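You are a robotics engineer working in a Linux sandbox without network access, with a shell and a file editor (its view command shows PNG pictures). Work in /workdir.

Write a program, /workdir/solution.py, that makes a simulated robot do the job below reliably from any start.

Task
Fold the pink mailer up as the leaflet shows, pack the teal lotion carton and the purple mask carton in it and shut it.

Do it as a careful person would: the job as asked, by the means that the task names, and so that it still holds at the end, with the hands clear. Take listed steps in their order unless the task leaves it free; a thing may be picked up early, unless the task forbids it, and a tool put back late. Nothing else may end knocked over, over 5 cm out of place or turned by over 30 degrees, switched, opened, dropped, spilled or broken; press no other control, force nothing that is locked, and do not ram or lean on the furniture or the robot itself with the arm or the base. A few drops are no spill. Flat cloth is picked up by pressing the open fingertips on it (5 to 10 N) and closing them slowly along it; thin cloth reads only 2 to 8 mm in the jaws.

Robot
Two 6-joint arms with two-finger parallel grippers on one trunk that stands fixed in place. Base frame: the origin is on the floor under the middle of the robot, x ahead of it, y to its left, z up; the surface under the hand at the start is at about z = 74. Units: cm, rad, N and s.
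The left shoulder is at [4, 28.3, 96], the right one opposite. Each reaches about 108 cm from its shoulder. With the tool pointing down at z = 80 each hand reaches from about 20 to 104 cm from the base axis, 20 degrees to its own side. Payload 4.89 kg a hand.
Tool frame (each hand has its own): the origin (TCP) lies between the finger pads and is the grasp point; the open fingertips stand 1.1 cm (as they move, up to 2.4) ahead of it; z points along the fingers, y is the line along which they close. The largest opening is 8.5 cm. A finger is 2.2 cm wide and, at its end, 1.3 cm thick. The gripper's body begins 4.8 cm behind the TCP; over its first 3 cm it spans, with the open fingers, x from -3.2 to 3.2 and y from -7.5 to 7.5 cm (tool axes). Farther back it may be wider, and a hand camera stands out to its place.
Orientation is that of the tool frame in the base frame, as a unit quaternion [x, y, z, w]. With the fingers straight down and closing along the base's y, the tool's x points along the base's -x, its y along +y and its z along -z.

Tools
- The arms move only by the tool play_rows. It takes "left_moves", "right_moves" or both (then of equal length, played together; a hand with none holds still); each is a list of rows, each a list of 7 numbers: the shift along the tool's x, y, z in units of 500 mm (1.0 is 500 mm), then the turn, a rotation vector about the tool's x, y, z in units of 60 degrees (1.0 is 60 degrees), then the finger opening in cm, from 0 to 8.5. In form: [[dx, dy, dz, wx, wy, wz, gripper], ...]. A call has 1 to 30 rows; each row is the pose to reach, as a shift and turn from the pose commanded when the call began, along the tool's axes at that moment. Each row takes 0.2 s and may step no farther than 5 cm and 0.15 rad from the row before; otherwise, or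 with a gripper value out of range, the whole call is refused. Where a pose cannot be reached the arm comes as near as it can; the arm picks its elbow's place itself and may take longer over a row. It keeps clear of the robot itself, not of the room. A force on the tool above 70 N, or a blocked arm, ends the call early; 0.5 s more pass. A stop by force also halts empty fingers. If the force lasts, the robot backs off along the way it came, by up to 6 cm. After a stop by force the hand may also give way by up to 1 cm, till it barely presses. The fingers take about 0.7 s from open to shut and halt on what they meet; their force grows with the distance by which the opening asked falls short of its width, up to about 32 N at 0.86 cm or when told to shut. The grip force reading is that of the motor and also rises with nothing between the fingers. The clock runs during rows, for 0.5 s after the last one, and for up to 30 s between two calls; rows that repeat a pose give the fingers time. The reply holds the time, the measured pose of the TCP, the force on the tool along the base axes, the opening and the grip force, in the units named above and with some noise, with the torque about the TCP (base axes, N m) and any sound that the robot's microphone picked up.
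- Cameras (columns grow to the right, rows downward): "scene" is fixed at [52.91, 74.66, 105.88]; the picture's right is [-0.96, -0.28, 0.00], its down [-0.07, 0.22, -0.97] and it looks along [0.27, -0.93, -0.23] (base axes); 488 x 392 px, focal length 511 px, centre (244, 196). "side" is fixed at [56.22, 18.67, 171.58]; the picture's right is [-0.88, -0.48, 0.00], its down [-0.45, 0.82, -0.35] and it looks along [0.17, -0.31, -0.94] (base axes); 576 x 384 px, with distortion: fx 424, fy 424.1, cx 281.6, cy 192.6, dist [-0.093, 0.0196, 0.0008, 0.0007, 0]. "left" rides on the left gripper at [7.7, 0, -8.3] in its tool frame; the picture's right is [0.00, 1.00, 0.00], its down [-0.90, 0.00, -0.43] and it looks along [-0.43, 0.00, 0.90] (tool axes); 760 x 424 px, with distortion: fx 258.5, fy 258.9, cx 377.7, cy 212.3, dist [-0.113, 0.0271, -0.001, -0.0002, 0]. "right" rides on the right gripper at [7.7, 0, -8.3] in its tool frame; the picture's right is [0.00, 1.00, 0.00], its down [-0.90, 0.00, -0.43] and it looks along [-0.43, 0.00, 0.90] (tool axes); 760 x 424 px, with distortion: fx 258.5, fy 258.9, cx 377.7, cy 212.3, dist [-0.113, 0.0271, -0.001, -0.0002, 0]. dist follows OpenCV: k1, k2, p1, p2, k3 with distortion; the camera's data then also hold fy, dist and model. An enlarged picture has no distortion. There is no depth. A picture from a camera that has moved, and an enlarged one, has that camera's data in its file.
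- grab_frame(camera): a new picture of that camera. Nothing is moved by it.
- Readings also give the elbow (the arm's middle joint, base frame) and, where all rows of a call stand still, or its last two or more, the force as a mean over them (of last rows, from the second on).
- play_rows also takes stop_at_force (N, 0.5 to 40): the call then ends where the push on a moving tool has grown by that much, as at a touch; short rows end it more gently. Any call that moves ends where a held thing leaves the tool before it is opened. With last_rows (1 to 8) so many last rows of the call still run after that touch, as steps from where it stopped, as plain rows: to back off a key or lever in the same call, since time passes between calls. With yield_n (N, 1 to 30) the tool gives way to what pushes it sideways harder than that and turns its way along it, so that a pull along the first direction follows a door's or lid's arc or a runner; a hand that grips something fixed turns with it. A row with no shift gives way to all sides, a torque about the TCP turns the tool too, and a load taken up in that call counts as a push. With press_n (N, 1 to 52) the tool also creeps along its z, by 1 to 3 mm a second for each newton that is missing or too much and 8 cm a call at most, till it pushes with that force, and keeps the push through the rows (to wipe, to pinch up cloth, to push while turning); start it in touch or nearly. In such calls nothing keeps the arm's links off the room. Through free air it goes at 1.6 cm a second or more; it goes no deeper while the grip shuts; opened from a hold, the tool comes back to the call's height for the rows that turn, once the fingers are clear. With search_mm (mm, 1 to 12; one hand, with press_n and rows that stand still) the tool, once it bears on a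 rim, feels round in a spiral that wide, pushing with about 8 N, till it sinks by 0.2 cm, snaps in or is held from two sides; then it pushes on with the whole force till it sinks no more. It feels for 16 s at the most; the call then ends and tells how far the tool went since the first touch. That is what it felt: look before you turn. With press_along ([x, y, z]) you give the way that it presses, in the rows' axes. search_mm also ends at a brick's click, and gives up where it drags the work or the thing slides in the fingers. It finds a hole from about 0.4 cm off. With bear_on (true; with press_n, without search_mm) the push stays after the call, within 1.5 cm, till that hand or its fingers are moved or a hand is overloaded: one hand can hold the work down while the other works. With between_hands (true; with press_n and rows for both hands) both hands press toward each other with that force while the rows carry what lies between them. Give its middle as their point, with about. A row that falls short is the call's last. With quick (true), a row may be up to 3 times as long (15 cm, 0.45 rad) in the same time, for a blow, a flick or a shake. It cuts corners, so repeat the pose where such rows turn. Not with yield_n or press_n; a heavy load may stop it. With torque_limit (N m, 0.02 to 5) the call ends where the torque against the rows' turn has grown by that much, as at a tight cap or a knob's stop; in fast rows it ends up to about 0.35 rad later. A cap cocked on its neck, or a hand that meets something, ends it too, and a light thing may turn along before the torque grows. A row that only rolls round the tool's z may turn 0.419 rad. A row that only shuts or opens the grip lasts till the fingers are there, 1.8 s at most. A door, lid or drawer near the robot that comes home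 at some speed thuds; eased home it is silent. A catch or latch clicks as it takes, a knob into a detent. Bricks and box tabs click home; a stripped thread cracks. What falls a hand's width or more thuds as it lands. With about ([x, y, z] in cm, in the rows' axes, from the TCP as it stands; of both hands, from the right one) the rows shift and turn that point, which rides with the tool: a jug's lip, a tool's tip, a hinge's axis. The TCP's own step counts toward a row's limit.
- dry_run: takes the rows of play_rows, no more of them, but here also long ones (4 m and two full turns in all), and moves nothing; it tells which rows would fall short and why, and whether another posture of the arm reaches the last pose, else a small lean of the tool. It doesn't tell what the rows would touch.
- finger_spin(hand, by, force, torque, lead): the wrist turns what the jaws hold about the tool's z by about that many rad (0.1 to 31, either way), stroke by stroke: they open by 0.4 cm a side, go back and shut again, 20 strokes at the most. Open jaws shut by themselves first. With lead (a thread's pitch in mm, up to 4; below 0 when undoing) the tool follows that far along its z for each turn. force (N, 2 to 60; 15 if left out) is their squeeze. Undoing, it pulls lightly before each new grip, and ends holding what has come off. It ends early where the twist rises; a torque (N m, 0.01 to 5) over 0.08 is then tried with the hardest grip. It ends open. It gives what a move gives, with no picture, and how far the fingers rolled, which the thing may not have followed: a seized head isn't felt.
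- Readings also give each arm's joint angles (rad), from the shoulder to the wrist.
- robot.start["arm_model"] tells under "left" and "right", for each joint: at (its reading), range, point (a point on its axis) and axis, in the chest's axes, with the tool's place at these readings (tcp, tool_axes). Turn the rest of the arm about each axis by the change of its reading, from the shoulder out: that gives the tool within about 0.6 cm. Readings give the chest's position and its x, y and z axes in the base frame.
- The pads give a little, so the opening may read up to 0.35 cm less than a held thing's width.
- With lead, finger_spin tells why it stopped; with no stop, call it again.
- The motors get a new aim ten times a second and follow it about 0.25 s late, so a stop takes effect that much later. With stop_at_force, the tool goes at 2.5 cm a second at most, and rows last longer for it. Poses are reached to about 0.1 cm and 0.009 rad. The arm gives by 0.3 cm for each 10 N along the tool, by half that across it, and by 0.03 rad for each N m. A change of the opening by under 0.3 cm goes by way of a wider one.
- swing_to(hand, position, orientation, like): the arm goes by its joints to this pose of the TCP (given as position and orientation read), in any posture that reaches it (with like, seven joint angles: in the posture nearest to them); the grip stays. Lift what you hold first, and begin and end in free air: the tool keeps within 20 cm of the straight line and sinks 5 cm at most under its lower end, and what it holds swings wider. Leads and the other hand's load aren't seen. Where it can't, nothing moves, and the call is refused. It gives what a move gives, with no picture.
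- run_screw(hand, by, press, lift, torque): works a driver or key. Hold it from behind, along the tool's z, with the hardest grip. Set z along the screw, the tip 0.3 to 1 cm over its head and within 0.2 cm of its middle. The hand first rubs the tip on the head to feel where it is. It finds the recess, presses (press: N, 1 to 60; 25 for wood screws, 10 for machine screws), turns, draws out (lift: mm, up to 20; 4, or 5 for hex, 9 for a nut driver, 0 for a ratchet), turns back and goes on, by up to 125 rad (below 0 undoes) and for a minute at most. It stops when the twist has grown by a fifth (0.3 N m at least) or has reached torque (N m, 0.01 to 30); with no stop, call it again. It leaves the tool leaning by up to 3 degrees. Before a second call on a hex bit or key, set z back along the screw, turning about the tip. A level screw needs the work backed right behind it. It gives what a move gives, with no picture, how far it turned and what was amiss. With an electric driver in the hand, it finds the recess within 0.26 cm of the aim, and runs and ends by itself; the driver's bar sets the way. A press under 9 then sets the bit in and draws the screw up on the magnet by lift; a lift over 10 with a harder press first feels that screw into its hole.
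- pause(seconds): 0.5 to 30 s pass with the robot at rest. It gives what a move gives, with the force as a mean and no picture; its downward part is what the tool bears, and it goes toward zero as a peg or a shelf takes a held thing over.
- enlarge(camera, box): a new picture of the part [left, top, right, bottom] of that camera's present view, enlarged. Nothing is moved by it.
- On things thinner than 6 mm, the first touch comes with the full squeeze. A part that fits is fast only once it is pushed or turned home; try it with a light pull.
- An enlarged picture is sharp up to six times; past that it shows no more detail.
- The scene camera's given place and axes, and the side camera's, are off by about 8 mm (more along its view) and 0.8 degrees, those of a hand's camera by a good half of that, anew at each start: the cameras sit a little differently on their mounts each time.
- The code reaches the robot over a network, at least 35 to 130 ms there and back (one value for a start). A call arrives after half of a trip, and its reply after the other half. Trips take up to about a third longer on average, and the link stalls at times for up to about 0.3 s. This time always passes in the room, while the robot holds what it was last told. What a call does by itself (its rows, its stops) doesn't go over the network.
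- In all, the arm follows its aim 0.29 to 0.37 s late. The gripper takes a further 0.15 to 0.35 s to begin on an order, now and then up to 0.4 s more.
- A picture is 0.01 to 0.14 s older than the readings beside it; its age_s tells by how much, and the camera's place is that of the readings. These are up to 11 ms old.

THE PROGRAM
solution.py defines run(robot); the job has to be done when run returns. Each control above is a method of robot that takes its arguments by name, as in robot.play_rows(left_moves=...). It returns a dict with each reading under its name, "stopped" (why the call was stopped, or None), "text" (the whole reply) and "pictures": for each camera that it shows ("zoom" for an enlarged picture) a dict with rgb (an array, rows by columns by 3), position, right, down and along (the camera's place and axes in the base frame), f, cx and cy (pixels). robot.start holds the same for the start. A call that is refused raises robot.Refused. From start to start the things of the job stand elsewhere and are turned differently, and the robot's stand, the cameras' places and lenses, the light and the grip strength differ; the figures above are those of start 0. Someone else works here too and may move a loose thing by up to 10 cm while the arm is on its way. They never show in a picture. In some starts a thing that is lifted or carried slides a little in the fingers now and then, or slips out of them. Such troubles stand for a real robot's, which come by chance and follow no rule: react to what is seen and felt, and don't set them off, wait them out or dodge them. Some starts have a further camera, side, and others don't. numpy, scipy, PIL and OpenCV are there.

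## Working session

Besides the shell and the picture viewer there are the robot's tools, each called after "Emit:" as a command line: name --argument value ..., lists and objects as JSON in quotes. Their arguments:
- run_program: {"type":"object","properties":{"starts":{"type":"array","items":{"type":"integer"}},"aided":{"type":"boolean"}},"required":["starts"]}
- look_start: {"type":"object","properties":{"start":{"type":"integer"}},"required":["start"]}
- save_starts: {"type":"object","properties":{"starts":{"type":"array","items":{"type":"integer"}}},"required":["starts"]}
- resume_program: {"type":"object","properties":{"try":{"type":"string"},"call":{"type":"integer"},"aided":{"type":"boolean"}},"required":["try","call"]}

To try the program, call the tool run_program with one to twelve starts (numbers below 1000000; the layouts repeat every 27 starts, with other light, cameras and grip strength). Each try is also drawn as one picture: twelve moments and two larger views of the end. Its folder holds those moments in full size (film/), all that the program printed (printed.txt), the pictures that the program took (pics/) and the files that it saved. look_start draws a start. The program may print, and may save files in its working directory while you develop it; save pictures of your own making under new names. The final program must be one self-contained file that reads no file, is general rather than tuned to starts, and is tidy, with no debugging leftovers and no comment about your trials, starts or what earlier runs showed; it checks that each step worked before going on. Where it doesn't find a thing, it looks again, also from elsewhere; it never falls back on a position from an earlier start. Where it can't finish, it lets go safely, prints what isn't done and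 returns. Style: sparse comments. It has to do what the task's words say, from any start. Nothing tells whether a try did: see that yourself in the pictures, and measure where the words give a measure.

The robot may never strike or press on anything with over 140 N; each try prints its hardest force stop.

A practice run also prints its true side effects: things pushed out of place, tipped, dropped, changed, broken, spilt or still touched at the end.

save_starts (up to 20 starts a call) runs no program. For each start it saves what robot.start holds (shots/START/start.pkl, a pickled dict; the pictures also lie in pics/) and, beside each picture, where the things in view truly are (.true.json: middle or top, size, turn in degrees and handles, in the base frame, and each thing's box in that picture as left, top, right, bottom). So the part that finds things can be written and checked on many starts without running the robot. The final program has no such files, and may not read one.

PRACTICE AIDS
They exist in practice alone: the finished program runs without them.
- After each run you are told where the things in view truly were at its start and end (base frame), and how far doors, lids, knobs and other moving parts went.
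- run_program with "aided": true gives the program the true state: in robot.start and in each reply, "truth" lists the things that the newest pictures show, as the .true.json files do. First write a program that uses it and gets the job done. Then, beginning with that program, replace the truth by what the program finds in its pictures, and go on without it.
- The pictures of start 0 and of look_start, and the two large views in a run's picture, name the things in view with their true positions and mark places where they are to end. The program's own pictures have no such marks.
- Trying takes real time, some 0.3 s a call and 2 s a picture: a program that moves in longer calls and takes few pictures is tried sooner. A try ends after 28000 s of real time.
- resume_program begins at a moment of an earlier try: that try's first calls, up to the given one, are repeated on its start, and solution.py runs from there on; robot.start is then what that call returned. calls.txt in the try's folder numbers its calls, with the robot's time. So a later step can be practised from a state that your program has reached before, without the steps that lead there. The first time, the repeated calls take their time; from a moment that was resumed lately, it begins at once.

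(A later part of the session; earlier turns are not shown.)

```bash
cd /workdir; cat dev/job.py
```

```text
SURVEY = [((22, 62, 37), (-90, 10, 0)), ((22, 76, 34), (0, 0, 90)), ((22, 76, 34), (0, 0, -90))]
SECOND_SURVEY = [((36, 60, 40), (-90, 15, 0)), ((13, 64, 41), (-90, 15, 0)), ((34, 72, 37), (0, 0, 90))]
PRESS_POINTS = [(18.5, 0), (-18.5, 0), (12, 0), (-12, 0), (0, -8.5), (6, -8.5), (-6, -8.5), (0, 23.5),
                (5, 18.5), (-5, 18.5), (0, 13), (6, 8), (-6, 8), (6, 0), (-6, 0)]
MIDDLE = (0, 4.5, 0)
HANDLES = {'front': 6, 'flap': 5, 'left inner': 3, 'right inner': 3}
STOP_REACH = 89
TMAX = 800
FREE = {'x': 9, 'y': 9, 'yaw': 20}
ROLLED = {'outer': 90, 'top': 84, 'inner': 96, 'front ear': 90, 'back ear': 90}
LIDS = [{'lid': a, 'flap': b} for a, b in ((90, 88), (0, 45), (30, 50), (58, 65), (0, 0), (25, 0), (55, 0))]


def flap_crease(lid):
    return vec(5.3 - 9.96 * sin(lid), 6.22 + 9.96 * cos(lid))


def on_wall(frame, out, up, tilt, grip=SHUT):
    """Pose with the jaws astride a wall that stands at this tilt on the frame's x axis."""
    return (*tip(frame.at(0, -out, up), frame.tool(-90, 90 - tilt, 90))[:2], grip)


def within_reach(side, p):
    return np.hypot(p[0] - 4, p[1] + 28.3 * side) < 91


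def on_side(side, angles):
    return {f'{HAND[side]} {part}': angle for part, angle in angles.items()}


def looseness(state):
    """How far each entry of the mailer's state may be from what is expected."""
    spread = dict(FREE)
    for wall in ('front', 'back'):
        if state.get(wall):
            spread[wall] = 8
            spread.update({f'{h} {wall} ear': 12 for h in HANDS if not state.get(h + ' outer')})
    if state.get('back'):
        spread.update({part: 12 if abs(state.get(part, 0)) > 20 else 2 for part in ('lid', 'flap', 'left wing', 'right wing')})
    spread.update({h + ' outer': 4 for h in HANDS if state.get(h + ' outer')})
    spread.update({h + ' inner': 10 for h in HANDS if state.get(h + ' inner') and not state.get(h + ' outer')})
    return spread


def near(a, b, distance, angle):
    return np.linalg.norm((a.origin - b.origin)[:2]) < distance and abs(wrap(a.yaw - b.yaw)) < angle


class Job:
    def __init__(self, robot):
        self.robot, self.arms = robot, Arms(robot)
        self.cameras = {h: Camera() for h in HANDS}
        self.top, self.cartons = 74., {}
        self.spot = self.mailer = self.leaflet = self.taken = None

    # Looking

    def look(self, *hands):
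        return [View(self.robot.grab_frame(camera=h)['pictures'][h], self.cameras[h]) for h in hands or HANDS]

    def tour(self, stops):
        views, floor = [], Place([0, 0, self.top])
        for point, lean in stops:
            self.arms.both(*([tip(floor.on(side).at(*point), floor.on(side).tool(*lean))] for side in HAND), step=4.5, settle=2)
            views += self.look()
        return views

    def survey(self):
        """Find the blank, calibrate both hand cameras on its outline, then find the rest."""
        anywhere = {'x': 78, 'y': 0, 'z': self.top, 'yaw': 0}
        for stops in (SURVEY, SECOND_SURVEY, SURVEY):
            views = self.tour(stops)
            for camera in self.cameras.values():
                camera.mount = np.zeros(6)
            guess = search(MAILER, views, anywhere, np.arange(52, 102, 2.5), np.arange(-40, 41, 2.5), np.arange(0, 360, 10))
            self.mailer, quality = fit(MAILER, views, guess, FREE, calibrate=True)
            self.edge = table_edge(views, self.top)
            if quality > .65 and self.edge:
                break
        else:
            raise Trouble('the flat mailer or the table edge is not found')
        self.see_leaflet(views)
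        self.home = self.leaflet
        known = Plan.cover(MAILER, self.mailer)
        for carton in (TEAL, PURPLE):
            self.cartons[carton] = anywhere
            self.find_carton(carton, views)
            known |= Plan.cover(carton, self.cartons[carton])
        self.clutter = Plan.clutter(views, self.top, known) & (Plan.x > self.edge + 1)
        blocked = Plan.y[self.clutter & (Plan.x < self.edge + 28) & (Plan.distance(known) > 4)]
        right, left = blocked[blocked < -15].max(initial=-75), blocked[blocked > 15].min(initial=75)
        centre = np.clip(0, right + 41, left - 41) if left - right > 82 else (left + right) / 2
        self.spot = Place([self.edge + 7.6, centre, self.top], -90)
        self.reversed = Place([max(self.edge + 12.5, 72.5), centre, self.top], 90)

    def see_leaflet(self, views):
        guess = self.leaflet or {'x': self.edge + 43, 'y': 0, 'z': self.top, 'yaw': -90}
        xs, ys = (np.arange(-r, r + 1, 1.5) for r in ((12, 12) if self.leaflet else (19.5, 42)))
        guess = search(LEAFLET, views, guess, guess['x'] + xs, guess['y'] + ys, np.arange(-135, -44, 5))
        found, quality = fit(LEAFLET, views, guess, FREE)
        if quality > .5:
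            self.leaflet = found
        return quality > .5

    def see_carton(self, carton, views, radius):
        state = self.cartons[carton]
        for wide in (False, True):
            if wide:
                xs, ys = (np.arange(max(state[k] - radius, a), min(state[k] + radius, b), 1.5) for k, a, b in (('x', 50, 112), ('y', -62, 62)))
                state = search(carton, views, state, xs, ys, np.arange(0, 180, 15))
            found, quality = fit(carton, views, state, FREE, reaches=(9, 6, 4, 3, 3))
            if quality > .45 and agreement(carton, views, found) > 9:
                self.cartons[carton] = found
                return True
        return False

    def find_carton(self, carton, views):
        if not (self.see_carton(carton, views, 70) or any(self.see_carton(carton, self.tour(s), 70) for s in (SECOND_SURVEY, SURVEY))):
            raise Trouble(f'the {carton.name} is not found')

    def see_mailer(self, views, options=({},), radius=14):
        """Fit each set of crease angles and keep the one that the pictures bear out, the first if in doubt."""
        for wide in (False, True):
            fits = []
            for option in options:
                guess = {**self.mailer, **option}
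                if wide:
                    steps = np.arange(-radius, radius + 1, 2.)
                    guess = search(MAILER, views, guess, guess['x'] + steps, guess['y'] + steps, guess['yaw'] + np.arange(-48, 49, 6))
                state, quality = fit(MAILER, views, guess, looseness(guess))
                fits.append((agreement(MAILER, views, state) + 4 * (not fits), quality, state))
            _, quality, state = max(fits, key=lambda f: f[0])
            if quality > .55:
                self.mailer = state
                return True
        return False

    def locate(self, *options):
        """Stand by and find the mailer; from elsewhere if that fails."""
        self.stand_by()
        self.views = self.look()
        if not self.see_mailer(self.views, options or ({},)):
            self.views = self.tour(SECOND_SURVEY)
            self.stand_by()
            if not self.see_mailer(self.views, options or ({},), 24):
                raise Trouble('the mailer is not found in the shape expected')
        return place_of(self.mailer)

    def confirm(self, *hands):
        """The mailer's place once it is held; it must not have been moved since the last look."""
        before = place_of(self.mailer)
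        if not self.see_mailer(self.look(*hands)):
            return before
        if not near(before, place_of(self.mailer), 1.6, 6):
            raise Trouble('the mailer has moved')
        return place_of(self.mailer)

    def glance(self, side, *options):
        """Look with one hand while the other holds on."""
        self.stand_by(side)
        if not self.see_mailer(self.look(HAND[side]), options):
            raise Trouble('the mailer is not seen')

    # Common moves

    def stand_by(self, *sides):
        frames = [self.spot.on(side) for side in sides or HAND]
        self.arms.rest({HAND[f.side]: [tip(f.at(25, -8, 22), f.tool(-20, 25))] for f in frames})

    def retreat(self):
        """Put back what was taken, let go and back both hands out along their fingers, then up."""
        arms = self.arms
        if self.taken and arms.opening(self.taken[0]) > 2.5:
            hand, pose = self.taken
            rise = max(self.top + 11 - arms.aim[hand][0][2], 0)
            arms.move({hand: [shifted(arms.aim[hand], rise * UP), shifted(pose, 10 * UP), shifted(pose, 1.5 * UP)]}, step=2)
            arms.touch(hand, pose)
        self.taken = None
        for hand in sorted(HANDS, key=lambda h: -arms.aim[h][0][2]):
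            p, R = arms.pose(hand)
            arms.aim[hand] = p, R, arms.aim[hand][2]
            if .1 < arms.opening(hand) < 6:
                arms.move({hand: [(p, R, max(arms.opening(hand) + 1, 2.5))]}, settle=2)
            out = backed(arms.aim[hand], 7)
            arms.move({hand: [out, shifted(out, UP * np.clip(self.top + 26 - out[0][2], 0, 16))]}, step=2)

    def persist(self, what, step, done, tries=3):
        for _ in range(tries):
            try:
                step()
            except Trouble as trouble:
                print(f'{what}: {trouble}')
                self.retreat()
            if done():
                return
        raise Trouble(f'could not {what}')

    # Cartons

    def grasps(self, carton, state, leans):
        for lean in leans:
            for yaw in sorted((wrap(state['yaw']), wrap(state['yaw'] + 180)), key=abs):
                for side in sorted(HAND, key=lambda s: s * state['y']):
                    if abs(yaw) < 125:
                        yield HAND[side], yaw, lean

    def grasp_pose(self, carton, state, yaw, lean):
        frame = place_of({**state, 'yaw': yaw - 90})
        return tip(frame.at(0, -max(lean - 15, 0) / 8, .35 + 1.1 * sin(lean)), frame.tool(-90, lean), carton.width)

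    def choose_grasp(self, carton, state, leans):
        for hand, yaw, lean in self.grasps(carton, state, leans):
            pose = self.grasp_pose(carton, state, yaw, lean)
            if self.arms.reaches(hand, shifted(pose, 9 * UP), pose):
                return hand, yaw, lean

    def pick(self, carton, leans):
        """Take the carton across its width; gives the hand and the tool's lean."""
        arms, wide = self.arms, min(carton.width + 3, OPEN)
        state = self.cartons[carton]
        grasp = self.choose_grasp(carton, state, leans)
        if not grasp:
            raise Trouble(f'the {carton.name} is out of reach')
        hand, yaw, lean = grasp
        pose = (*self.grasp_pose(carton, state, yaw, lean)[:2], wide)
        arms.go(hand, shifted(pose, UP * 20 - 5 * vec(1, 0, 0)), shifted(pose, 9 * UP), settle=2)
        self.see_carton(carton, self.look(hand), 14)
        now = self.cartons[carton]
        yaw += (now['yaw'] - yaw + 90) % 180 - 90
        if np.hypot(now['x'] - state['x'], now['y'] - state['y']) > 2 or abs(yaw - grasp[1]) > 15:
            raise Trouble(f'the {carton.name} has moved')
        pose = (*self.grasp_pose(carton, now, yaw, lean)[:2], wide)
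        arms.go(hand, shifted(pose, 3 * UP), step=2.5)
        arms.ease(hand, pose)
        if abs(arms.grip(hand, carton.width - 1) - carton.width) > .55:
            arms.grip(hand, wide)
            raise Trouble(f'the {carton.name} is not in the fingers')
        self.taken = hand, arms.aim[hand]
        arms.shift(hand, 3.5 * UP, step=1.5, carrying=True)
        return hand, lean

    def work_zone(self):
        """Table cells over which the blank and the fingers will pass."""
        x, y = Plan.x - self.edge, Plan.y - self.spot.origin[1]
        zone = (np.abs(y) < 36) & (x < 12) | (np.hypot(x - 9.5, y) < 24.5)
        blank = place_of(self.mailer)
        for _ in range(8):
            way = self.plan_stroke(blank, self.reversed)[0]
            for blank in way:
                zone |= Plan.cover(MAILER, state_of(blank))
            if near(blank, self.reversed, 1, 2):
                break
        return zone

    def park(self, carton, zone):
        arms, state = self.arms, self.cartons[carton]
        room = np.minimum(Plan.distance(zone) - 1.5, Plan.distance(self.clutter) - 5.5)
        if self.leaflet:
            x, y = Plan.local(place_of(self.leaflet))
            room = np.minimum(room, np.maximum(np.abs(x) - LEAFLET.width / 2, -y) - 10)
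        for other in set(self.cartons) - {carton}:
            room = np.minimum(room, Plan.distance(Plan.cover(other, self.cartons[other])) - 4)
        spots = [{**state, 'x': self.edge + x, 'y': y, 'yaw': 0} for x in range(12, 27, 2) for y in range(-58, 59, 2)]
        spots.sort(key=lambda s: np.hypot(s['x'] - state['x'], s['y'] - state['y']) - 30 * min(room[Plan.cover(carton, s)].min(), 0))
        hand, lean = self.pick(carton, (carton.lean, 20, 30))
        spot = next((s for s in spots[:12] if arms.reaches(hand, self.grasp_pose(carton, s, 0, min(lean, carton.lean)))), spots[0])
        pose = (*self.grasp_pose(carton, spot, 0, lean)[:2], arms.aim[hand][2])
        arms.go(hand, shifted(pose, 3.5 * UP), shifted(pose, 1.5 * UP), step=2.5, carrying=True)
        arms.touch(hand, pose)
        self.cartons[carton], self.taken = spot, None
        arms.grip(hand, carton.width + 2)
        arms.shift(hand, 14 * UP)

    def clear_way(self, swept=None):
        """Move aside each carton in the swept cells; without them, each that is in the way or too far off for packing."""
        for carton in self.cartons:
            def clear():
                state = self.cartons[carton]
                if swept is not None:
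                    return not swept[Plan.cover(carton, state)].any()
                return (Plan.distance(self.work_zone())[Plan.cover(carton, state)].min() > .5
                        and self.choose_grasp(carton, state, [carton.lean]))

            def move():
                self.park(carton, self.work_zone() | (False if swept is None else swept))

            def moved():
                self.locate()
                self.see_leaflet(self.views)
                self.find_carton(carton, self.views)
                return clear()

            if not clear():
                self.persist(f'move the {carton.name} aside', move, moved, 4)

    def put_in(self, carton):
        """The teal carton goes on the floor against the back wall, the purple one across it."""
        arms = self.arms
        hand, _ = self.pick(carton, [carton.lean])
        side, grip = -1 if hand == 'left' else 1, arms.aim[hand][2]
        y, z, lean, roll = (.4, .78, 10, 0) if carton is TEAL else (-.5, 4.1, 20, 90)

        def at(frame, x, y, z):
            return (*tip(frame.at(x, y, z), frame.tool(-90, lean, roll), carton.width)[:2], grip)

        frame = place_of(self.mailer).on(side)
        arms.go(hand, at(frame, 23, -1, 4.5), at(frame, 17, -1, 8.3), step=2.5, settle=2, carrying=True)
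        self.see_mailer(self.look(HAND[-side]))
        frame = place_of(self.mailer).on(side)
        arms.go(hand, at(frame, 17, -1, 8.3), at(frame, 0, -1, 8.3), at(frame, 0, y, 7.8), step=2, carrying=True)
        arms.touch(hand, at(frame, 0, y, z), step=.6)
< truncated lines 314-649 >
...ame = Place(place_of(self.mailer).origin, self.mailer['yaw'] - turn, side)
        hold = against(frame.at(-13.4, 2.3, CARD), UP, frame.tool(180, 56, 90))
        arms.go(holder, shifted(hold, 10 * UP), shifted(hold, 1 * UP), settle=1)
        arms.bear(holder, 22)
        frame = Place(self.confirm(pusher).origin, self.mailer['yaw'] - turn, side)

        def push(angle, radius):
            normal = frame.dir(0, -sin(angle), -cos(angle))
            point = frame.at(x, -5.15 - radius * cos(angle), .12 + radius * sin(angle)) + normal * .12
            return against(point, normal, frame.tool(-90, np.interp(angle, [35, 80, 95, 150], [35, low, low, 35])))

        far = length - overlap + .9
        under = shifted(push(0, far), -(1.45 * overlap + 1.2) * UP)
        before = shifted(under, frame.dir(0, -3.5, 0))
        arms.go(pusher, shifted(before, 14 * UP), before, settle=1)
        arms.ease(pusher, under, short=1.2)
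        arms.go(pusher, *[push(a, far) for a in (0, 15, 30, 45, 60, 75, 85)], *[push(a, 4.4) for a in range(90, 140, 8)], step=1.4)
        arms.go(pusher, push(165, 4.4), step=.4)
        arms.wait(10)
        arms.go(pusher, *[push(a, 4.4) for a in np.linspace(165, 70, 6)], backed(push(70, 4.4), 6), step=1.2)
        self.lift_off(holder)

    def raise_wall(self, wall):
        def fold():
            if wall == 'front':
                self.put_in_place(.7, 4)
            elif not self.mailer.get(wall):
                self.bring_to_edge()
            self.fold_wall(wall)

        def upright():
            ears = {f'{h} {wall} ear': -12 for h in HANDS}
            self.locate(*[{wall: a, **ears} for a in (88, 70, 45)], {wall: 0, **dict.fromkeys(ears, 0)})
            return self.mailer[wall] > 80

        self.persist(f'fold the {wall} wall up', fold, upright)

    def fold_ears(self, frame):
        arms, hand = self.arms, HAND[frame.side]

        def push(end, angle):
            toward, lean, roll, radius, z = (-20, 12, 0, 3.2, 2.4) if end < 0 else (
                np.interp(angle, [45, 75, 110, 145], v) for v in
                ([0, -25, -55, -75], [48, 37, 26, 24], [90, 62, 25, 0], [3.9, 3.7, 3.2, 3.2], [1.9, 2.2, 2.4, 2.4]))
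            normal = frame.dir(sin(angle), end * cos(angle), 0)
            point = frame.at(8.49 + radius * cos(angle), end * (5.3 - radius * sin(angle)), z) + normal * .12
            return against(point, normal, frame.tool(toward, lean, roll))

        start = shifted(push(1, -30), frame.dir(0, 2, 0))
        outside = shifted(start, frame.dir(6, 0, 1))
        arms.go(hand, shifted(outside, frame.dir(4, -6, 6)), outside, start, step=2.5)
        arms.go(hand, *[push(1, a) for a in np.linspace(-30, 158, 13)], step=.8)
        arms.wait(5)
        arms.go(hand, *[push(1, a) for a in (140, 120, 100, 80)], step=.45)
        arms.shift(hand, frame.dir(2.3, 0, 0))
        start = shifted(push(-1, -30), frame.dir(0, -2, 0))
        arms.go(hand, shifted(arms.aim[hand], frame.dir(0, -2, 7)), shifted(start, 7 * UP), start, step=2.5)
        arms.go(hand, *[push(-1, a) for a in np.linspace(-30, 158, 13)], step=.8)
        arms.wait(5)
        arms.go(hand, *[push(-1, a) for a in (140, 120, 100, 80)], step=.45)
        arms.go(hand, shifted(arms.aim[hand], frame.dir(1.5, 0, 0)), shifted(arms.aim[hand], frame.dir(3.5, 0, 7)), step=2)

    def turn_ears_in(self, side):
        def fold():
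            self.fold_ears(self.hold_front(side))
            self.let_go(HAND[-side])

        def folded():
            self.locate(*[on_side(side, {'front ear': a, 'back ear': b}) for a in (85, 20) for b in (85, 20)])
            return min(self.mailer[f'{HAND[side]} {wall} ear'] for wall in ('front', 'back')) > 60

        self.persist(f'fold the {HAND[side]} ears in', fold, folded)

    def right_back_wall(self, frame):
        """Push the lid from behind until the back wall stands upright."""
        arms, hand = self.arms, HAND[frame.side]

        def push(angle):
            normal = frame.dir(0, sin(angle), -cos(angle))
            return against(frame.at(10.8, 5.15 + 11 * cos(angle), 11 * sin(angle)) + normal * .12, normal, frame.tool(0, 50, 90))

        outside = frame.dir(5, 0, 2)
        arms.go(hand, shifted(push(58), outside), push(58), *[push(a) for a in (70, 80, 90, 96)], step=2.5, settle=1)
        arms.go(hand, push(80), shifted(push(80), outside), step=2.5)

    def nudge_ears(self, frame):
        """An ear that has sprung out would jam the rising wall."""
        arms, hand = self.arms, HAND[frame.side]
        for y, z in ((-1.8, 7), (1.8, 0)):
            outside, inside = (against(frame.at(x, y, 2), frame.dir(1, 0, 0), frame.tool(-50, 28)) for x in (11, 7.9))
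            arms.go(hand, shifted(outside, frame.dir(z / 3, 0, z)), outside, step=2.5)
            arms.go(hand, inside, step=.8, settle=2)
            arms.go(hand, shifted(inside, frame.dir(1.6, 0, 0)), step=.3)
        arms.go(hand, outside, shifted(outside, frame.dir(4, -2, 4)))

    def roll_side(self, frame):
        """Raise the side wall, roll its inner wall over and press the tab into its slot."""
        arms, hand, holder = self.arms, HAND[frame.side], HAND[-frame.side]

        def lead(x, z, lean, grip):
            """Pose with the tip of the finger nearer the box at (x, z)."""
            R = rotv(np.cross(UP, frame.dir(1, 0, 0)) * np.radians(lean)) @ frame.tool(-90, 10)
            return tip(frame.at(x, -.6, z) + frame.dir(cos(lean), 0, -sin(lean)) * (grip / 2 + .375), R, grip)

        def raising(angle):
            lean, grip = np.interp(angle, [20, 90], [45, 28]), np.interp(angle, [45, 90], [0, 5.5])
            return lead(8.82 + 10.2 * cos(angle) + .5 * sin(angle), 10.2 * sin(angle) - .3 * cos(angle) - .3, lean, grip)

        def tucking(angle):
            lean, first = np.interp(angle, [0, 90, 135, 170], [28, 22, 12, 0]), min(angle, 90)
            gap = .12 + .375 * abs(cos(angle + lean))
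            x = 8.82 - .68 * sin(first) - 4.1 * sin(angle) + gap * cos(angle)
            z = 6.22 + .68 * cos(first) + 4.1 * cos(angle) + gap * sin(angle)
            return lead(x, z + np.interp(angle, [150, 180], [-.3, .5]), lean, 5.5 if angle < 70 else min(5.5, (9.05 - x) / cos(lean) - .375))

        level = (*arms.pose(holder), SHUT)
        pivot = frame.at(-8.9 if self.mailer.get(holder + ' outer') else -21.5, 0, 0)
        tilt = np.degrees(5.6 / np.linalg.norm(frame.at(21.6, 0, 0) - pivot))
        half, full = (swung(level, pivot, np.cross(frame.dir(1, 0, 0), UP), a) for a in (tilt / 2, tilt))
        under = lead(19.4, 2.1, 45, SHUT)
        outside = shifted(under, frame.dir(5.5, 0, 0))
        arms.go(hand, shifted(outside, 8 * UP), outside)
        arms.go(holder, half, full, step=.6, settle=1)
        arms.go(hand, under, step=1.5)
        arms.go(holder, half, level, step=.6)
        arms.bear(holder, 16)
        arms.go(hand, *[raising(a) for a in range(20, 91, 10)], step=1.2)
        for part in ((15, 30, 45), (60, 75, 90), (105, 120, 135)):
            arms.go(hand, *[tucking(a) for a in part], step=.5, settle=2)
        for rise in (0, .7, 1.4):
            for part in ((145, 155), (165, 172), (180,)):
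                arms.go(hand, *[shifted(tucking(a), rise * UP) for a in part], step=.5, settle=2)
            if arms.grip(hand, .4) < 1.4:
                break
            arms.go(hand, *[shifted(tucking(a), (rise + .7) * UP) for a in (165, 150, 135)], step=.5, settle=2)
        else:
            raise Trouble('the inner wall has not rolled in')
        arms.shift(hand, -1.5 * UP, step=.3, settle=2)
        arms.grip(hand, 3)
        arms.shift(hand, 6.5 * UP, step=2)

    def press_home(self, frame):
        arms, hand = self.arms, HAND[frame.side]
        pose = tip(frame.at(8.45, -.6, 6.4), frame.tool(-90, 10))
        arms.go(hand, shifted(pose, 2 * UP), settle=3)
        arms.go(hand, shifted(pose, -.85 * UP), step=.4, settle=3)
        arms.go(hand, shifted(pose, 1 * UP), shifted(pose, 7 * UP), step=1.5)

    def lock_side(self, side):
        def roll():
            frame = self.hold_front(side)
            if not self.mailer.get(HAND[-side] + ' outer'):
                self.right_back_wall(frame)
            self.nudge_ears(frame)
            self.roll_side(frame)
            self.let_go(HAND[-side])
            self.press_home(frame)

        def locked():
            others = [(0, 0, 0), (40, 0, 0), (50, 40, 40), (75, 50, 50)]
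            self.locate(on_side(side, ROLLED), *[on_side(side, dict(zip(ROLLED, angles))) for angles in others])
            return self.mailer[HAND[side] + ' inner'] == ROLLED['inner'] and self.mailer[HAND[side] + ' outer'] > 85

        self.persist(f'lock the {HAND[side]} side wall', roll, locked)

    def fold_wing(self, frame):
        arms, hand = self.arms, HAND[frame.side]

        def push(angle, radius=4.3):
            normal = frame.dir(sin(angle), cos(angle), 0)
            point = frame.at(7.7 + radius * cos(angle), np.interp(angle, [100, 170], [4.8, 5.6]) - radius * sin(angle), 11.6) + normal * .12
            toward, lean, roll = (np.interp(angle, [0, 20, 60, 100, 150], v) for v in
                                  ([0, 0, -25, -60, -85], [50, 46, 34, 26, 28], [90, 90, 60, 25, 0]))
            return against(point, normal, frame.tool(toward, lean, roll))

        start = shifted(push(0), frame.dir(0, 2.6, 0))
        outside = shifted(start, frame.dir(5, 0, 2))
        arms.go(hand, shifted(outside, frame.dir(3, -4, 4)), outside, start, step=2.5)
        for part in np.linspace(0, 180, 18).reshape(6, 3):
            arms.go(hand, *[push(a) for a in part], step=.8)
        arms.wait(4)
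        out = shifted(push(85), frame.dir(2, 0, 0))
        arms.go(hand, *[push(a) for a in (160, 140, 120, 100, 85)], out, shifted(out, frame.dir(4, -3, 5)), step=1.2)

    def turn_wing_in(self, side):
        name = HAND[side] + ' wing'

        def fold():
            self.fold_wing(self.hold_front(side, -1.5, 3.9, 2.8))
            self.let_go(HAND[-side], 2.5)

        self.persist(f'fold the {name} in', fold, lambda: self.locate(*[{name: a} for a in (96, 60, 25, 0)]) and self.mailer[name] > 84)

    def lid_angle(self):
        return self.mailer['back'] + self.mailer.get('lid', 0) - 90

    def fold_flap(self, frame):
        arms, hand = self.arms, HAND[frame.side]

        def hold(lid, lean, grip=SHUT):
            y, z = flap_crease(lid) + 2.2 * vec(-sin(lean), cos(lean))
            return (*tip(frame.at(1.5, y, z), frame.tool(-90, lean, 90), 7)[:2], grip)

        lid = max(self.lid_angle(), 0)
        lean = np.clip(lid + self.mailer.get('flap', 0), 0, 75)
        pinch = hold(lid, lean, 7)
        arms.go(hand, shifted(backed(pinch, 8), frame.dir(8, -4, 0)), backed(pinch, 6), step=2.5)
        arms.ease(hand, pinch)
        self.pinch(hand)
        way = [hold(lid + (-13 - lid) * t, lean + (81 - lean) * t) for t in np.linspace(0, 1, 13)]
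        arms.go(hand, *way, step=1.5, turn=.1)
        arms.wait(8)
        arms.go(hand, hold(-8, 45), turn=.1)
        self.let_go(hand, 5)

    def shut_lid(self, frame):
        arms, hand = self.arms, HAND[frame.side]

        def jaws(lid, flap=None, lean=0.):
            """One fingertip on the lid behind the flap's crease, the other on the flap or wide open."""
            crease, below, grip = flap_crease(lid), np.interp(lid, [0, 40], [1.3, 2.4]), OPEN
            back = crease + below * vec(sin(lid), -cos(lid)) + .12 * vec(cos(lid), sin(lid))
            if flap is not None:
                a = lid + flap
                span = back - crease - vec(.12 * cos(a) - 3.4 * sin(a), .12 * sin(a) + 3.4 * cos(a))
                lean, grip = np.degrees(np.arctan2(span[1], span[0])), np.linalg.norm(span)
            y, z = back - grip / 2 * vec(cos(lean), sin(lean))
            return tip(frame.at(0, y, z - np.interp(lid, [20, 50], [0, .45])), frame.tool(-90, lean, 90), grip)

        first = min(self.lid_angle() - 8, 45)
        above = shifted(jaws(first, lean=12), 7.5 * UP)
        arms.go(hand, shifted(above, frame.dir(8, -7, 2)), shifted(above, frame.dir(0, -4, 1)), above, step=2.5)
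        arms.ease(hand, jaws(first))
        arms.go(hand, *[jaws(first + (50 - first) * t, lean=-14 * t ** .5) for t in np.linspace(0, 1, 7)], step=.8)
        for part in ((40, 52, 64, 75), (90, 100, 110)):
            arms.go(hand, *[jaws(50, a) for a in part], step=.5, turn=.07, settle=1)
        arms.go(hand, jaws(55, 110), jaws(60, 110), jaws(65, 108), step=.5, turn=.07, settle=1)
        arms.go(hand, jaws(66, lean=20), *[jaws(a, lean=10) for a in (72, 80, 86, 91)], step=.5, turn=.07)
        arms.wait(10)
        arms.go(hand, shifted(arms.aim[hand], 2 * UP), step=1)
        arms.shift(hand, 12 * UP)

    def right_front_wall(self, frame):
        """The tuck flap spreads the front wall on its way in; push it back against the flap."""
        arms, hand = self.arms, HAND[frame.side]
        outside, home = (against(frame.at(0, y, 4.2), frame.dir(0, -1, 0), frame.tool(-90, 30)) for y in (-8.5, -5.1))
        arms.go(hand, shifted(outside, 7 * UP), outside, step=2.5)
        arms.touch(hand, home, newtons=12, step=.5)
        arms.wait(2)
        arms.go(hand, outside, shifted(outside, 9 * UP), step=1.5)

    def close(self):
        def shut():
            side = -1 if self.mailer['y'] > 0 else 1
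            frame = self.hold_top(-side)
            if self.mailer.get('flap', 0) < 30:
                self.fold_flap(frame)
                self.glance(side, *LIDS[1:])
            if self.mailer['flap'] < 30:
                raise Trouble('the tuck flap is not folded')
            self.shut_lid(frame)
            self.glance(side, *LIDS)
            if self.mailer['lid'] > 75:
                self.right_front_wall(frame)
            self.lift_off(HAND[-side])

        self.persist('shut the lid', shut, lambda: self.locate(*LIDS) and self.mailer['lid'] > 75)

    def steps(self):
        yield 'find the things', self.survey
        for wall in ('back', 'front'):
            yield f'fold the {wall} wall up', lambda: self.raise_wall(wall)
        for side in (1, -1):
            yield f'fold the {HAND[side]} ears in', lambda: self.turn_ears_in(side)
        for side in (-1, 1):
            yield f'lock the {HAND[side]} side wall', lambda: self.lock_side(side)
        for carton in (TEAL, PURPLE):
            yield f'pack the {carton.name}', lambda: self.pack(carton)
        for side in (1, -1):
            yield f'fold the {HAND[side]} wing in', lambda: self.turn_wing_in(side)
        yield 'shut the lid', self.close


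def run(robot):
    job = Job(robot)
    steps = job.steps()
    for what, step in steps:
        try:
            step()
        except (Trouble, robot.Refused) as trouble:
            print(f'Stopped: {trouble}. Not done: ' + ', '.join([what] + [later for later, _ in steps]) + '.')
            job.retreat()
            return
    print('The mailer is folded, packed and shut.')
```

```bash
cd /workdir; sed -n 312,652p dev/job.py
```

```text
        arms.go(hand, at(frame, 17, -1, 8.3), at(frame, 0, -1, 8.3), at(frame, 0, y, 7.8), step=2, carrying=True)
        arms.touch(hand, at(frame, 0, y, z), step=.6)
        if arms.pose(hand)[0][2] > at(frame, 0, y, z + .9)[0][2]:
            raise Trouble(f'the {carton.name} does not go in')
        self.taken = None
        arms.grip(hand, carton.width + 1)
        arms.go(hand, backed(arms.aim[hand], 2), backed(arms.aim[hand], 12), step=2)

    def is_inside(self, carton, box):
        frame = box.on(-1 if box.origin[1] > 0 else 1)
        hand = HAND[frame.side]
        self.arms.go(hand, tip(frame.at(2, 1, 26), frame.tool(-90, 10)), settle=2)
        view, = self.look(hand)
        self.stand_by(frame.side)
        x, y = np.meshgrid(np.arange(-7.75, 8, .5), np.arange(-4.75, 5, .5))
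        opening = box.origin + np.dstack([x, y, 0 * x + 6.2]) @ box.axes.T
        return sample(view.colours[carton.colour][0], view.project(opening)).sum() / 4 > 6

    def pack(self, carton):
        def packed():
            if self.is_inside(carton, self.locate()):
                return True
            self.find_carton(carton, self.views)

        self.see_carton(carton, self.views, 14)
        self.persist(f'pack the {carton.name}', lambda: self.put_in(carton), packed, 4)
        del self.cartons[carton]

    # Freeing the blank from the leaflet's stand

    def catch(self, beyond=-.5):
        """Where along the stand the blank reaches under it, and how deep."""
        if self.leaflet:
            x, y, _ = place_of(self.leaflet).local(MAILER.rim(self.mailer)).T
            under = (np.abs(x) < LEAFLET.width / 2) & (y > beyond)
            if under.any():
                depth = y[under].max()
                ends = x[under & (y > min(.2, depth - .1)) & ((y < 1.2) | (np.abs(x) > LEAFLET.width / 2 - .7))]
                return (ends.min() + ends.max()) / 2 if len(ends) else x[under].mean(), depth

    def catch_point(self):
        return place_of(self.leaflet).at(self.catch()[0], 0, 0)

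    def crease(self, wall):
        """Frame on the middle of a wall's crease, its y pointing into the blank."""
        blank, (_, point, (x, y), _) = place_of(self.mailer), PANELS[wall]
        return Place(blank.at(*point, CARD / 2), blank.yaw + np.degrees(np.arctan2(x, -y)))

    def far_wall(self):
        def merit(crease):
            return crease.dir(0, 1, 0) @ (unit(self.catch_point() - crease.origin) + vec(.5, 0, 0))

        return max(HANDLES, key=lambda wall: merit(self.crease(wall)))

    def handle(self, wall, slant):
        """Point of the crease from which a pull is square to it, as far as the board allows with this slant."""
        crease = self.crease(wall)
        x, y, _ = crease.local(self.catch_point())
        skew = wrap(self.leaflet['yaw'] - crease.yaw)
        x += y * np.tan(np.radians(np.clip(skew - np.clip(skew, -slant, slant), -45, 45)))
        return Place(crease.at(np.clip(x, -HANDLES[wall], HANDLES[wall]), 0, 0), crease.yaw)

    def see_both(self):
        self.locate()
        return self.see_leaflet(self.views) or self.see_leaflet(self.tour(SURVEY[:1]))

    def draw_out(self, wall):
        """Slide the blank, and the stand with it, until the wall overhangs the table."""
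        for _ in range(6):
            handle = self.handle(wall, 10 if wall == 'front' else 25)
            draw = handle.at(0, -3.4, 0)[0] + abs(handle.dir(1.1, 0, 0)[0]) + .5 - self.edge
            _log('  NOTE draw', wall, round(draw, 1))
            if draw < 0:
                return handle
            blank = place_of(self.mailer)
            self.slide(Place(blank.origin - vec(1.05 * draw + 1.8, 0, 0), blank.yaw), exact=False)
            self.leaflet['x'] += (self.mailer['x'] - blank.origin[0]) / 2
            if not self.see_both():
                raise Trouble('the leaflet is not seen')
            if not self.catch():
                return None
        raise Trouble('the blank does not slide')

    def take_wall(self, wall, frame):
        """Bend the overhanging wall upright and seat the fingertips in its crease, where it cannot pull out."""
        arms, hand = self.arms, HAND[frame.side]
        before = on_wall(frame, 3, .2, 50, OPEN)
        arms.go(hand, shifted(before, 10 * UP), before)
        arms.go(hand, on_wall(frame, .4, .2, 50, OPEN), on_wall(frame, .6, 1.5, 50, 7.5), on_wall(frame, 1.4, 2, 50), step=.7, settle=2)
        arms.grip(hand, SHUT)
        shift = vec(STOP_REACH - self.catch_point()[0], 0, 0)
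        seat = Place(np.maximum(frame.origin + shift, [self.edge + 2.5, -99, 0]), frame.yaw, frame.side)
        arms.go(hand, on_wall(frame, 0, 3.4, 90), on_wall(seat, 0, 3.4, 90), step=1, turn=.1)
        self.pinch(hand)
        arms.go(hand, on_wall(seat, 0, 3.4, 90, .9), settle=2)
        arms.go(hand, on_wall(seat, 0, -.15, 90, .9), step=.5, settle=2)
        self.pinch(hand)
        arms.go(hand, on_wall(seat, 0, .4, 100), shifted(on_wall(frame, 0, .4, 100), shift), step=1, turn=.1)
        self.mailer.update({wall: 100, 'x': self.mailer['x'] + shift[0]})
        self.leaflet['x'] += shift[0]

    def regrip(self, frame):
        arms, hand = self.arms, HAND[frame.side]
        across = frame.local(arms.aim[hand][0] + arms.aim[hand][1][:, 2] * tip_length(SHUT))[0]
        wide = on_wall(frame, .7, .6, 85, 8)
        arms.go(hand, shifted(wide, frame.dir(across, 0, 0)), settle=3)
        arms.go(hand, wide, on_wall(frame, 0, .2, 90), step=1.5, settle=1)
        self.pinch(hand)
        arms.go(hand, on_wall(frame, 0, .3, 100), turn=.1)

    def on_board(self, leaflet, along, R, grip=SHUT, height=2.):
        """Pose with the fingertips against the foot of the leaflet's board."""
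        board, slope = place_of(leaflet), LEAFLET.slope
        point = board.at(along, height * cos(slope), .4 + height * sin(slope))
        return against(point, board.dir(0, -sin(slope), cos(slope)), R, grip)

    def set_stop(self, side):
        """Both open fingertips stand against the board, astride the catch."""
        arms, board, hand = self.arms, place_of(self.leaflet), HAND[side]
        normal = board.dir(0, -sin(LEAFLET.slope), cos(LEAFLET.slope))
        R = rotv(normal * np.radians(-22 * side)) @ board.tool(-90, 6)
        stop = self.on_board(self.leaflet, np.clip(self.catch()[0], -15.5, 15.5), R, OPEN, 3)
        arms.go(hand, shifted(stop, board.dir(0, -2.5, 3)), shifted(stop, board.dir(0, -2, 0)))
        arms.touch(hand, shifted(stop, board.dir(0, 2, 0)), newtons=6, step=.5)

    def strain(self, hand, way, depth):
        """Pull steadily. The card creeps out, often very slowly, and a slanting pull also creeps along the wall."""
        arms = self.arms
        start, until, wait, gone = arms.aim[hand], arms.last['time'] + 200, 1, 0
        along = [float(v) for v in way @ start[1]]
        t0, out = arms.last['time'], []
        for newtons in [25, 40] + [50] * 60:
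            stopped = arms.move({hand: [arms.aim[hand]]}, settle=7, press_n=newtons, press_along=along, bear_on=True)
            before, gone = gone, (arms.pose(hand)[0] - start[0]) @ way
            oth = HAND[1 if hand == 'left' else -1]
            out.append(f"t{arms.last['time'] - t0:.0f} {gone:.2f} A{-arms.force(hand) @ way:.0f},{arms.force(hand) @ start[1][:, 0]:.0f} g{arms.opening(hand):.2f} M{arms.last[hand + '_moment'][2]:.1f} B{arms.force(oth) @ way:.0f},{arms.force(oth)[2]:.0f}")
            if stopped or not .1 < arms.opening(hand) < 1 or gone > depth + 5 or gone > 3.5 and arms.force(hand) @ way > -12:
                break
            if abs(arms.last[hand + '_moment'][2]) > .55 or abs(arms.force(hand) @ start[1][:, 0]) > 12:
                until = min(until, arms.last['time'] + 50)
            if arms.last['time'] > until:
                break
            wait = min(2 * wait, 24) if gone - before < .5 else max(wait / 2, 1)
            arms.wait(wait)
        _log('  TIP', ' | '.join(out), stopped or '')

    def watch(self, side):
        """Ease off and look at blank and stand while this side's hand holds the wall."""
        arms, hand, other = self.arms, HAND[side], HAND[-side]
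        board = place_of(self.leaflet).on(-side)
        high = tip(board.at(12 - side * self.catch()[0], -11, 15), board.tool(-45, 25), OPEN)
        way = [backed(arms.aim[other], 4), high] if arms.opening(other) > 6 else [high]
        arms.rest({hand: [shifted(arms.aim[hand], .3 * board.dir(0, 1, 0))], other: way})
        views = self.look()
        if not (self.see_mailer(views) and self.see_leaflet(views)):
            raise Trouble('the blank and the stand are not both seen')

    def pull_free(self):
        """One hand holds the blank by the wall opposite the catch and pulls; the other keeps the stand from following."""
        arms, wall = self.arms, self.far_wall()
        handle = self.draw_out(wall)
        if not handle:
            return
        side = 1 if handle.dir(0, 1, 0)[1] > 0 else -1
        hand = HAND[side]
        self.take_wall(wall, handle.on(side))
        for attempt in range(16):
            self.watch(side)
            at = self.crease(wall).local(arms.aim[hand][0] + arms.aim[hand][1][:, 2] * tip_length(SHUT))
            _log('  NOTE held', hand, 't', round(arms.last['time']), at.round(1), 'skew', round(wrap(self.leaflet['yaw'] - self.crease(wall).yaw)), self.catch() and self.crease(wall).local(self.catch_point()).round(1))
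            if not self.catch() or arms.last['time'] > TMAX:
                break
            if attempt:
                self.regrip(self.handle(wall, 25).on(side))
            self.set_stop(-side)
            self.strain(hand, unit((arms.aim[hand][0] - self.catch_point()) * [1, 1, 0]), self.catch()[1])
        x, y, _ = place_of(self.leaflet).local(MAILER.rim(self.mailer)).T
        gap = max(-y[np.abs(x) < LEAFLET.width / 2 + 2].max(initial=-20) - 1.5, 0)
        shift = vec(np.clip(self.edge + 4 - arms.aim[hand][0][0], 0, gap), 0, 0)
        arms.shift(hand, shift, step=1.5)
        self.mailer.update({wall: 55, 'x': self.mailer['x'] + shift[0]})
        arms.grip(hand, 8)
        arms.shift(hand, 12 * UP)

    def put_leaflet_back(self):
        arms, home = self.arms, {**self.home, 'x': self.home['x'] - 1}
        now, goal = ({HAND[side]: self.on_board(state, 12 * side, self.spot.on(side).tool(-60, 42)) for side in HAND} for state in (self.leaflet, home))
        arms.run({h: [shifted(pose, vec(-5, 0, 10)), shifted(pose, vec(-2, 0, 0))] for h, pose in now.items()})
        arms.move({h: [now[h], pose] for h, pose in goal.items()}, step=.7, stop_at_force=15)
        arms.run({h: [backed(arms.aim[h], 12)] for h in HANDS})
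        self.leaflet = home

    def free_blank(self):
        if not self.catch():
            raise SystemExit('FREE at once')
        try:
            self.pull_free()
        except Trouble as t:
            raise SystemExit(str(t))
        self.see_both()
        raise SystemExit('caught' if self.catch() else 'FREE')

    # Moving the mailer

    def plan_stroke(self, blank, goal):
        """Largest part of the way to the goal that two fingertips pressed on the blank can slide it."""
        start, end, turn = blank.at(*MIDDLE), goal.at(*MIDDLE), wrap(goal.yaw - blank.yaw)
        if np.linalg.norm(end - start) > 5 and abs(turn) > 15:
            turn = 0.
        best = None
        for part in np.linspace(1, .1, 10):
            if abs(turn * part) > 62:
                continue
            way = []
            for t in np.linspace(0, part, 9):
                yaw = blank.yaw + turn * t
                way.append(Place(start + (end - start) * t - rz(yaw) @ MIDDLE, yaw))
            tracks = [np.array([w.at(x, y, CARD) for w in way]) for x, y in PRESS_POINTS]
            tracks = [t for t in tracks if t[:, 0].min() > self.edge + 2.5 and t[:, 0].max() < self.edge + 30]
            for a in [t for t in tracks if all(within_reach(-1, p) for p in t)]:
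                for b in [t for t in tracks if all(within_reach(1, p) for p in t)]:
                    span = np.linalg.norm(a[0] - b[0])
                    score = part * min(span, 34) ** 1.5 + .01 * span
                    if (a - b)[:, 1].min() > 15 and (best is None or score > best[0]):
                        best = score, way, (a, b), turn * part
        if best is None:
            raise Trouble('the blank is out of reach')
        return best[1:]

    def slide(self, goal, exact=True):
        arms, blank = self.arms, place_of(self.mailer)
        way, tracks, turn = self.plan_stroke(blank, goal)
        ways = []
        for side, track in zip(HAND, tracks):
            rolls = np.linspace(-turn / 2, turn / 2, len(track)) * side
            ways.append([against(p, UP, self.spot.on(side).tool(-45, 24, r)) for p, r in zip(track, rolls)])
        arms.both(*([shifted(w[0], 11 * UP)] for w in ways), settle=2)
        if exact:
            self.confirm()
        arms.both(*([shifted(w[0], 2.5 * UP)] for w in ways), step=2.5)
        if arms.move({h: [shifted(w[0], .6 * UP)] for h, w in zip(HANDS, ways)}, step=1, stop_at_force=5):
            raise Trouble('something lies on the blank')
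        arms.both(*([shifted(w[0], -.75 * UP)] for w in ways), step=.4, settle=1)
        arms.both(*([shifted(p, -.75 * UP) for p in w[1:]] for w in ways), step=.8, settle=1)
        self.mailer.update(state_of(way[-1]))
        arms.both(*([shifted(w[-1], rise * UP) for rise in (0, .8, 2, 10)] for w in ways))

    def bring_to_edge(self):
        def in_place():
            blank = self.locate()
            off = blank.origin - self.reversed.origin
            self.see_leaflet(self.views)
            for carton in self.cartons:
                self.see_carton(carton, self.views, 12)
            return abs(wrap(blank.yaw - self.reversed.yaw)) < 6 and abs(off[0]) < 1.5 and abs(off[1]) < 2.5

        def stroke():
            if self.catch(.6):
                self.free_blank()
            self.clear_way()
            self.slide(self.reversed)

        self.free_blank()
        if not in_place():
            self.persist('slide the blank to the edge', stroke, in_place, 8)

    def carry(self):
        """Carry the mailer by its upright tuck flap to where its front wall overhangs the table."""
        arms, box, goal = self.arms, place_of(self.mailer), self.spot
        side = -1 if box.origin[1] > 0 else 1
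        hand, turn = HAND[side], wrap(goal.yaw - box.yaw)
        if abs(turn) > 150 and turn * side > 0:
            turn -= 360 * side
        rolls = [wrap(box.yaw + k) for k in (0, 180)]
        R = rz(min(rolls, key=lambda r: max(abs(r), abs(r + turn)) - .3 * side * r)) @ DOWN
        flap = MAILER.point(self.mailer, 'flap', 0, 26.5)
        arms.go(hand, shifted(arms.aim[hand], 6 * UP), tip(flap + 6 * UP, R, OPEN), tip(flap + 1 * UP, R, OPEN))
        arms.ease(hand, tip(flap - 3.2 * UP, R, OPEN))
        self.pinch(hand)
        held = box.local(arms.aim[hand][0]) * [1, 0, 1] + [0, 5.45, 0]
        way = [(Place(goal.origin, box.yaw + turn * t).at(*held) + 1.2 * UP, rz(turn * t) @ R, SHUT) for t in np.linspace(0, 1, 2 + int(abs(turn) / 16))]
        arms.go(hand, shifted(arms.aim[hand], 1.2 * UP), *way, shifted(way[-1], -1.2 * UP), step=1.6, turn=.1, settle=1, carrying=True)
        self.mailer.update(state_of(goal))
        arms.grip(hand, OPEN)
        arms.shift(hand, 7 * UP)

    def put_in_place(self, depth=3.5, angle=9):
        def in_place():
            off = place_of(self.mailer).origin - self.spot.origin
            return abs(off[0]) < depth and abs(off[1]) < 3.5 and abs(wrap(self.mailer['yaw'] - self.spot.yaw)) < angle

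        if not in_place() and max(abs(self.mailer.get(part, 0)) for part in ('lid', 'flap')) < 15:
            self.persist('carry the mailer into place', self.carry, lambda: self.locate() and in_place(), 4)
        return place_of(self.mailer)

    # Holding

    def pinch(self, hand):
        if not .1 < self.arms.grip(hand, SHUT) < .7:
            raise Trouble('the card is not between the fingers')

    def hold_front(self, side, slack=3., height=2.8, opening=4.5):
        """The hand opposite the working side pinches the front wall and presses the box down."""
        box = self.put_in_place()
        arms, frame, hand = self.arms, box.on(side), HAND[-side]
        pose = (*tip(frame.at(-2.7, -5.15, height), frame.tool(180, 30, -90), 4.5)[:2], opening)
        pose = swung(pose, box.at(0, -5.15, .12), box.dir(1, 0, 0), slack)
        lean = frame.dir(0, -6.1 * cos(min(self.mailer['front'] + slack, 90)), 0)
        arms.go(hand, shifted(backed(pose, 10), frame.dir(0, -1, 0)), shifted(backed(pose, 5), lean), step=2.5)
        arms.ease(hand, shifted(backed(pose, 2), lean), pose)
        self.pinch(hand)
        arms.bear(hand, 14)
        return self.confirm(HAND[side]).on(side)

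    def hold_top(self, side):
        """Two fingertips press on a side wall's outer edge, clear of the lid."""
        arms, frame, hand = self.arms, self.put_in_place().on(side), HAND[side]
        pose = tip(frame.at(9.45, -1.2, 6.2), frame.tool(0, 18, 90), 5)
        arms.go(hand, shifted(pose, frame.dir(4, 0, 8)), shifted(pose, .8 * UP), step=2.5, settle=1)
        arms.bear(hand, 20)
        return self.confirm(HAND[-side]).on(-side)

    def lift_off(self, hand):
        pose = self.arms.aim[hand]
        self.arms.go(hand, shifted(pose, .8 * UP), shifted(pose, 2 * UP), shifted(backed(pose, 6), 8 * UP))

    def let_go(self, hand, opening=4.5, back=9):
        self.arms.grip(hand, opening)
        self.arms.go(hand, backed(self.arms.aim[hand], back), step=2.5)

    # Folding

    def fold_wall(self, wall):
        """Lift the near wall where it overhangs the table and crease it well past upright."""
        arms, side = self.arms, -1 if self.mailer['y'] > 0 else 1
        pusher, holder = HAND[side], HAND[-side]
        length, x, low, overlap, turn = (21.45, -4.5, 56, 2.4, 180) if wall == 'back' else (6.05, -6.3, 35, 1.8, 0)
        frame = Place(place_of(self.mailer).origin, self.mailer['yaw'] - turn, side)
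        hold = against(frame.at(-13.4, 2.3, CARD), UP, frame.tool(180, 56, 90))
        arms.go(holder, shifted(hold, 10 * UP), shifted(hold, 1 * UP), settle=1)
        arms.bear(holder, 22)
```

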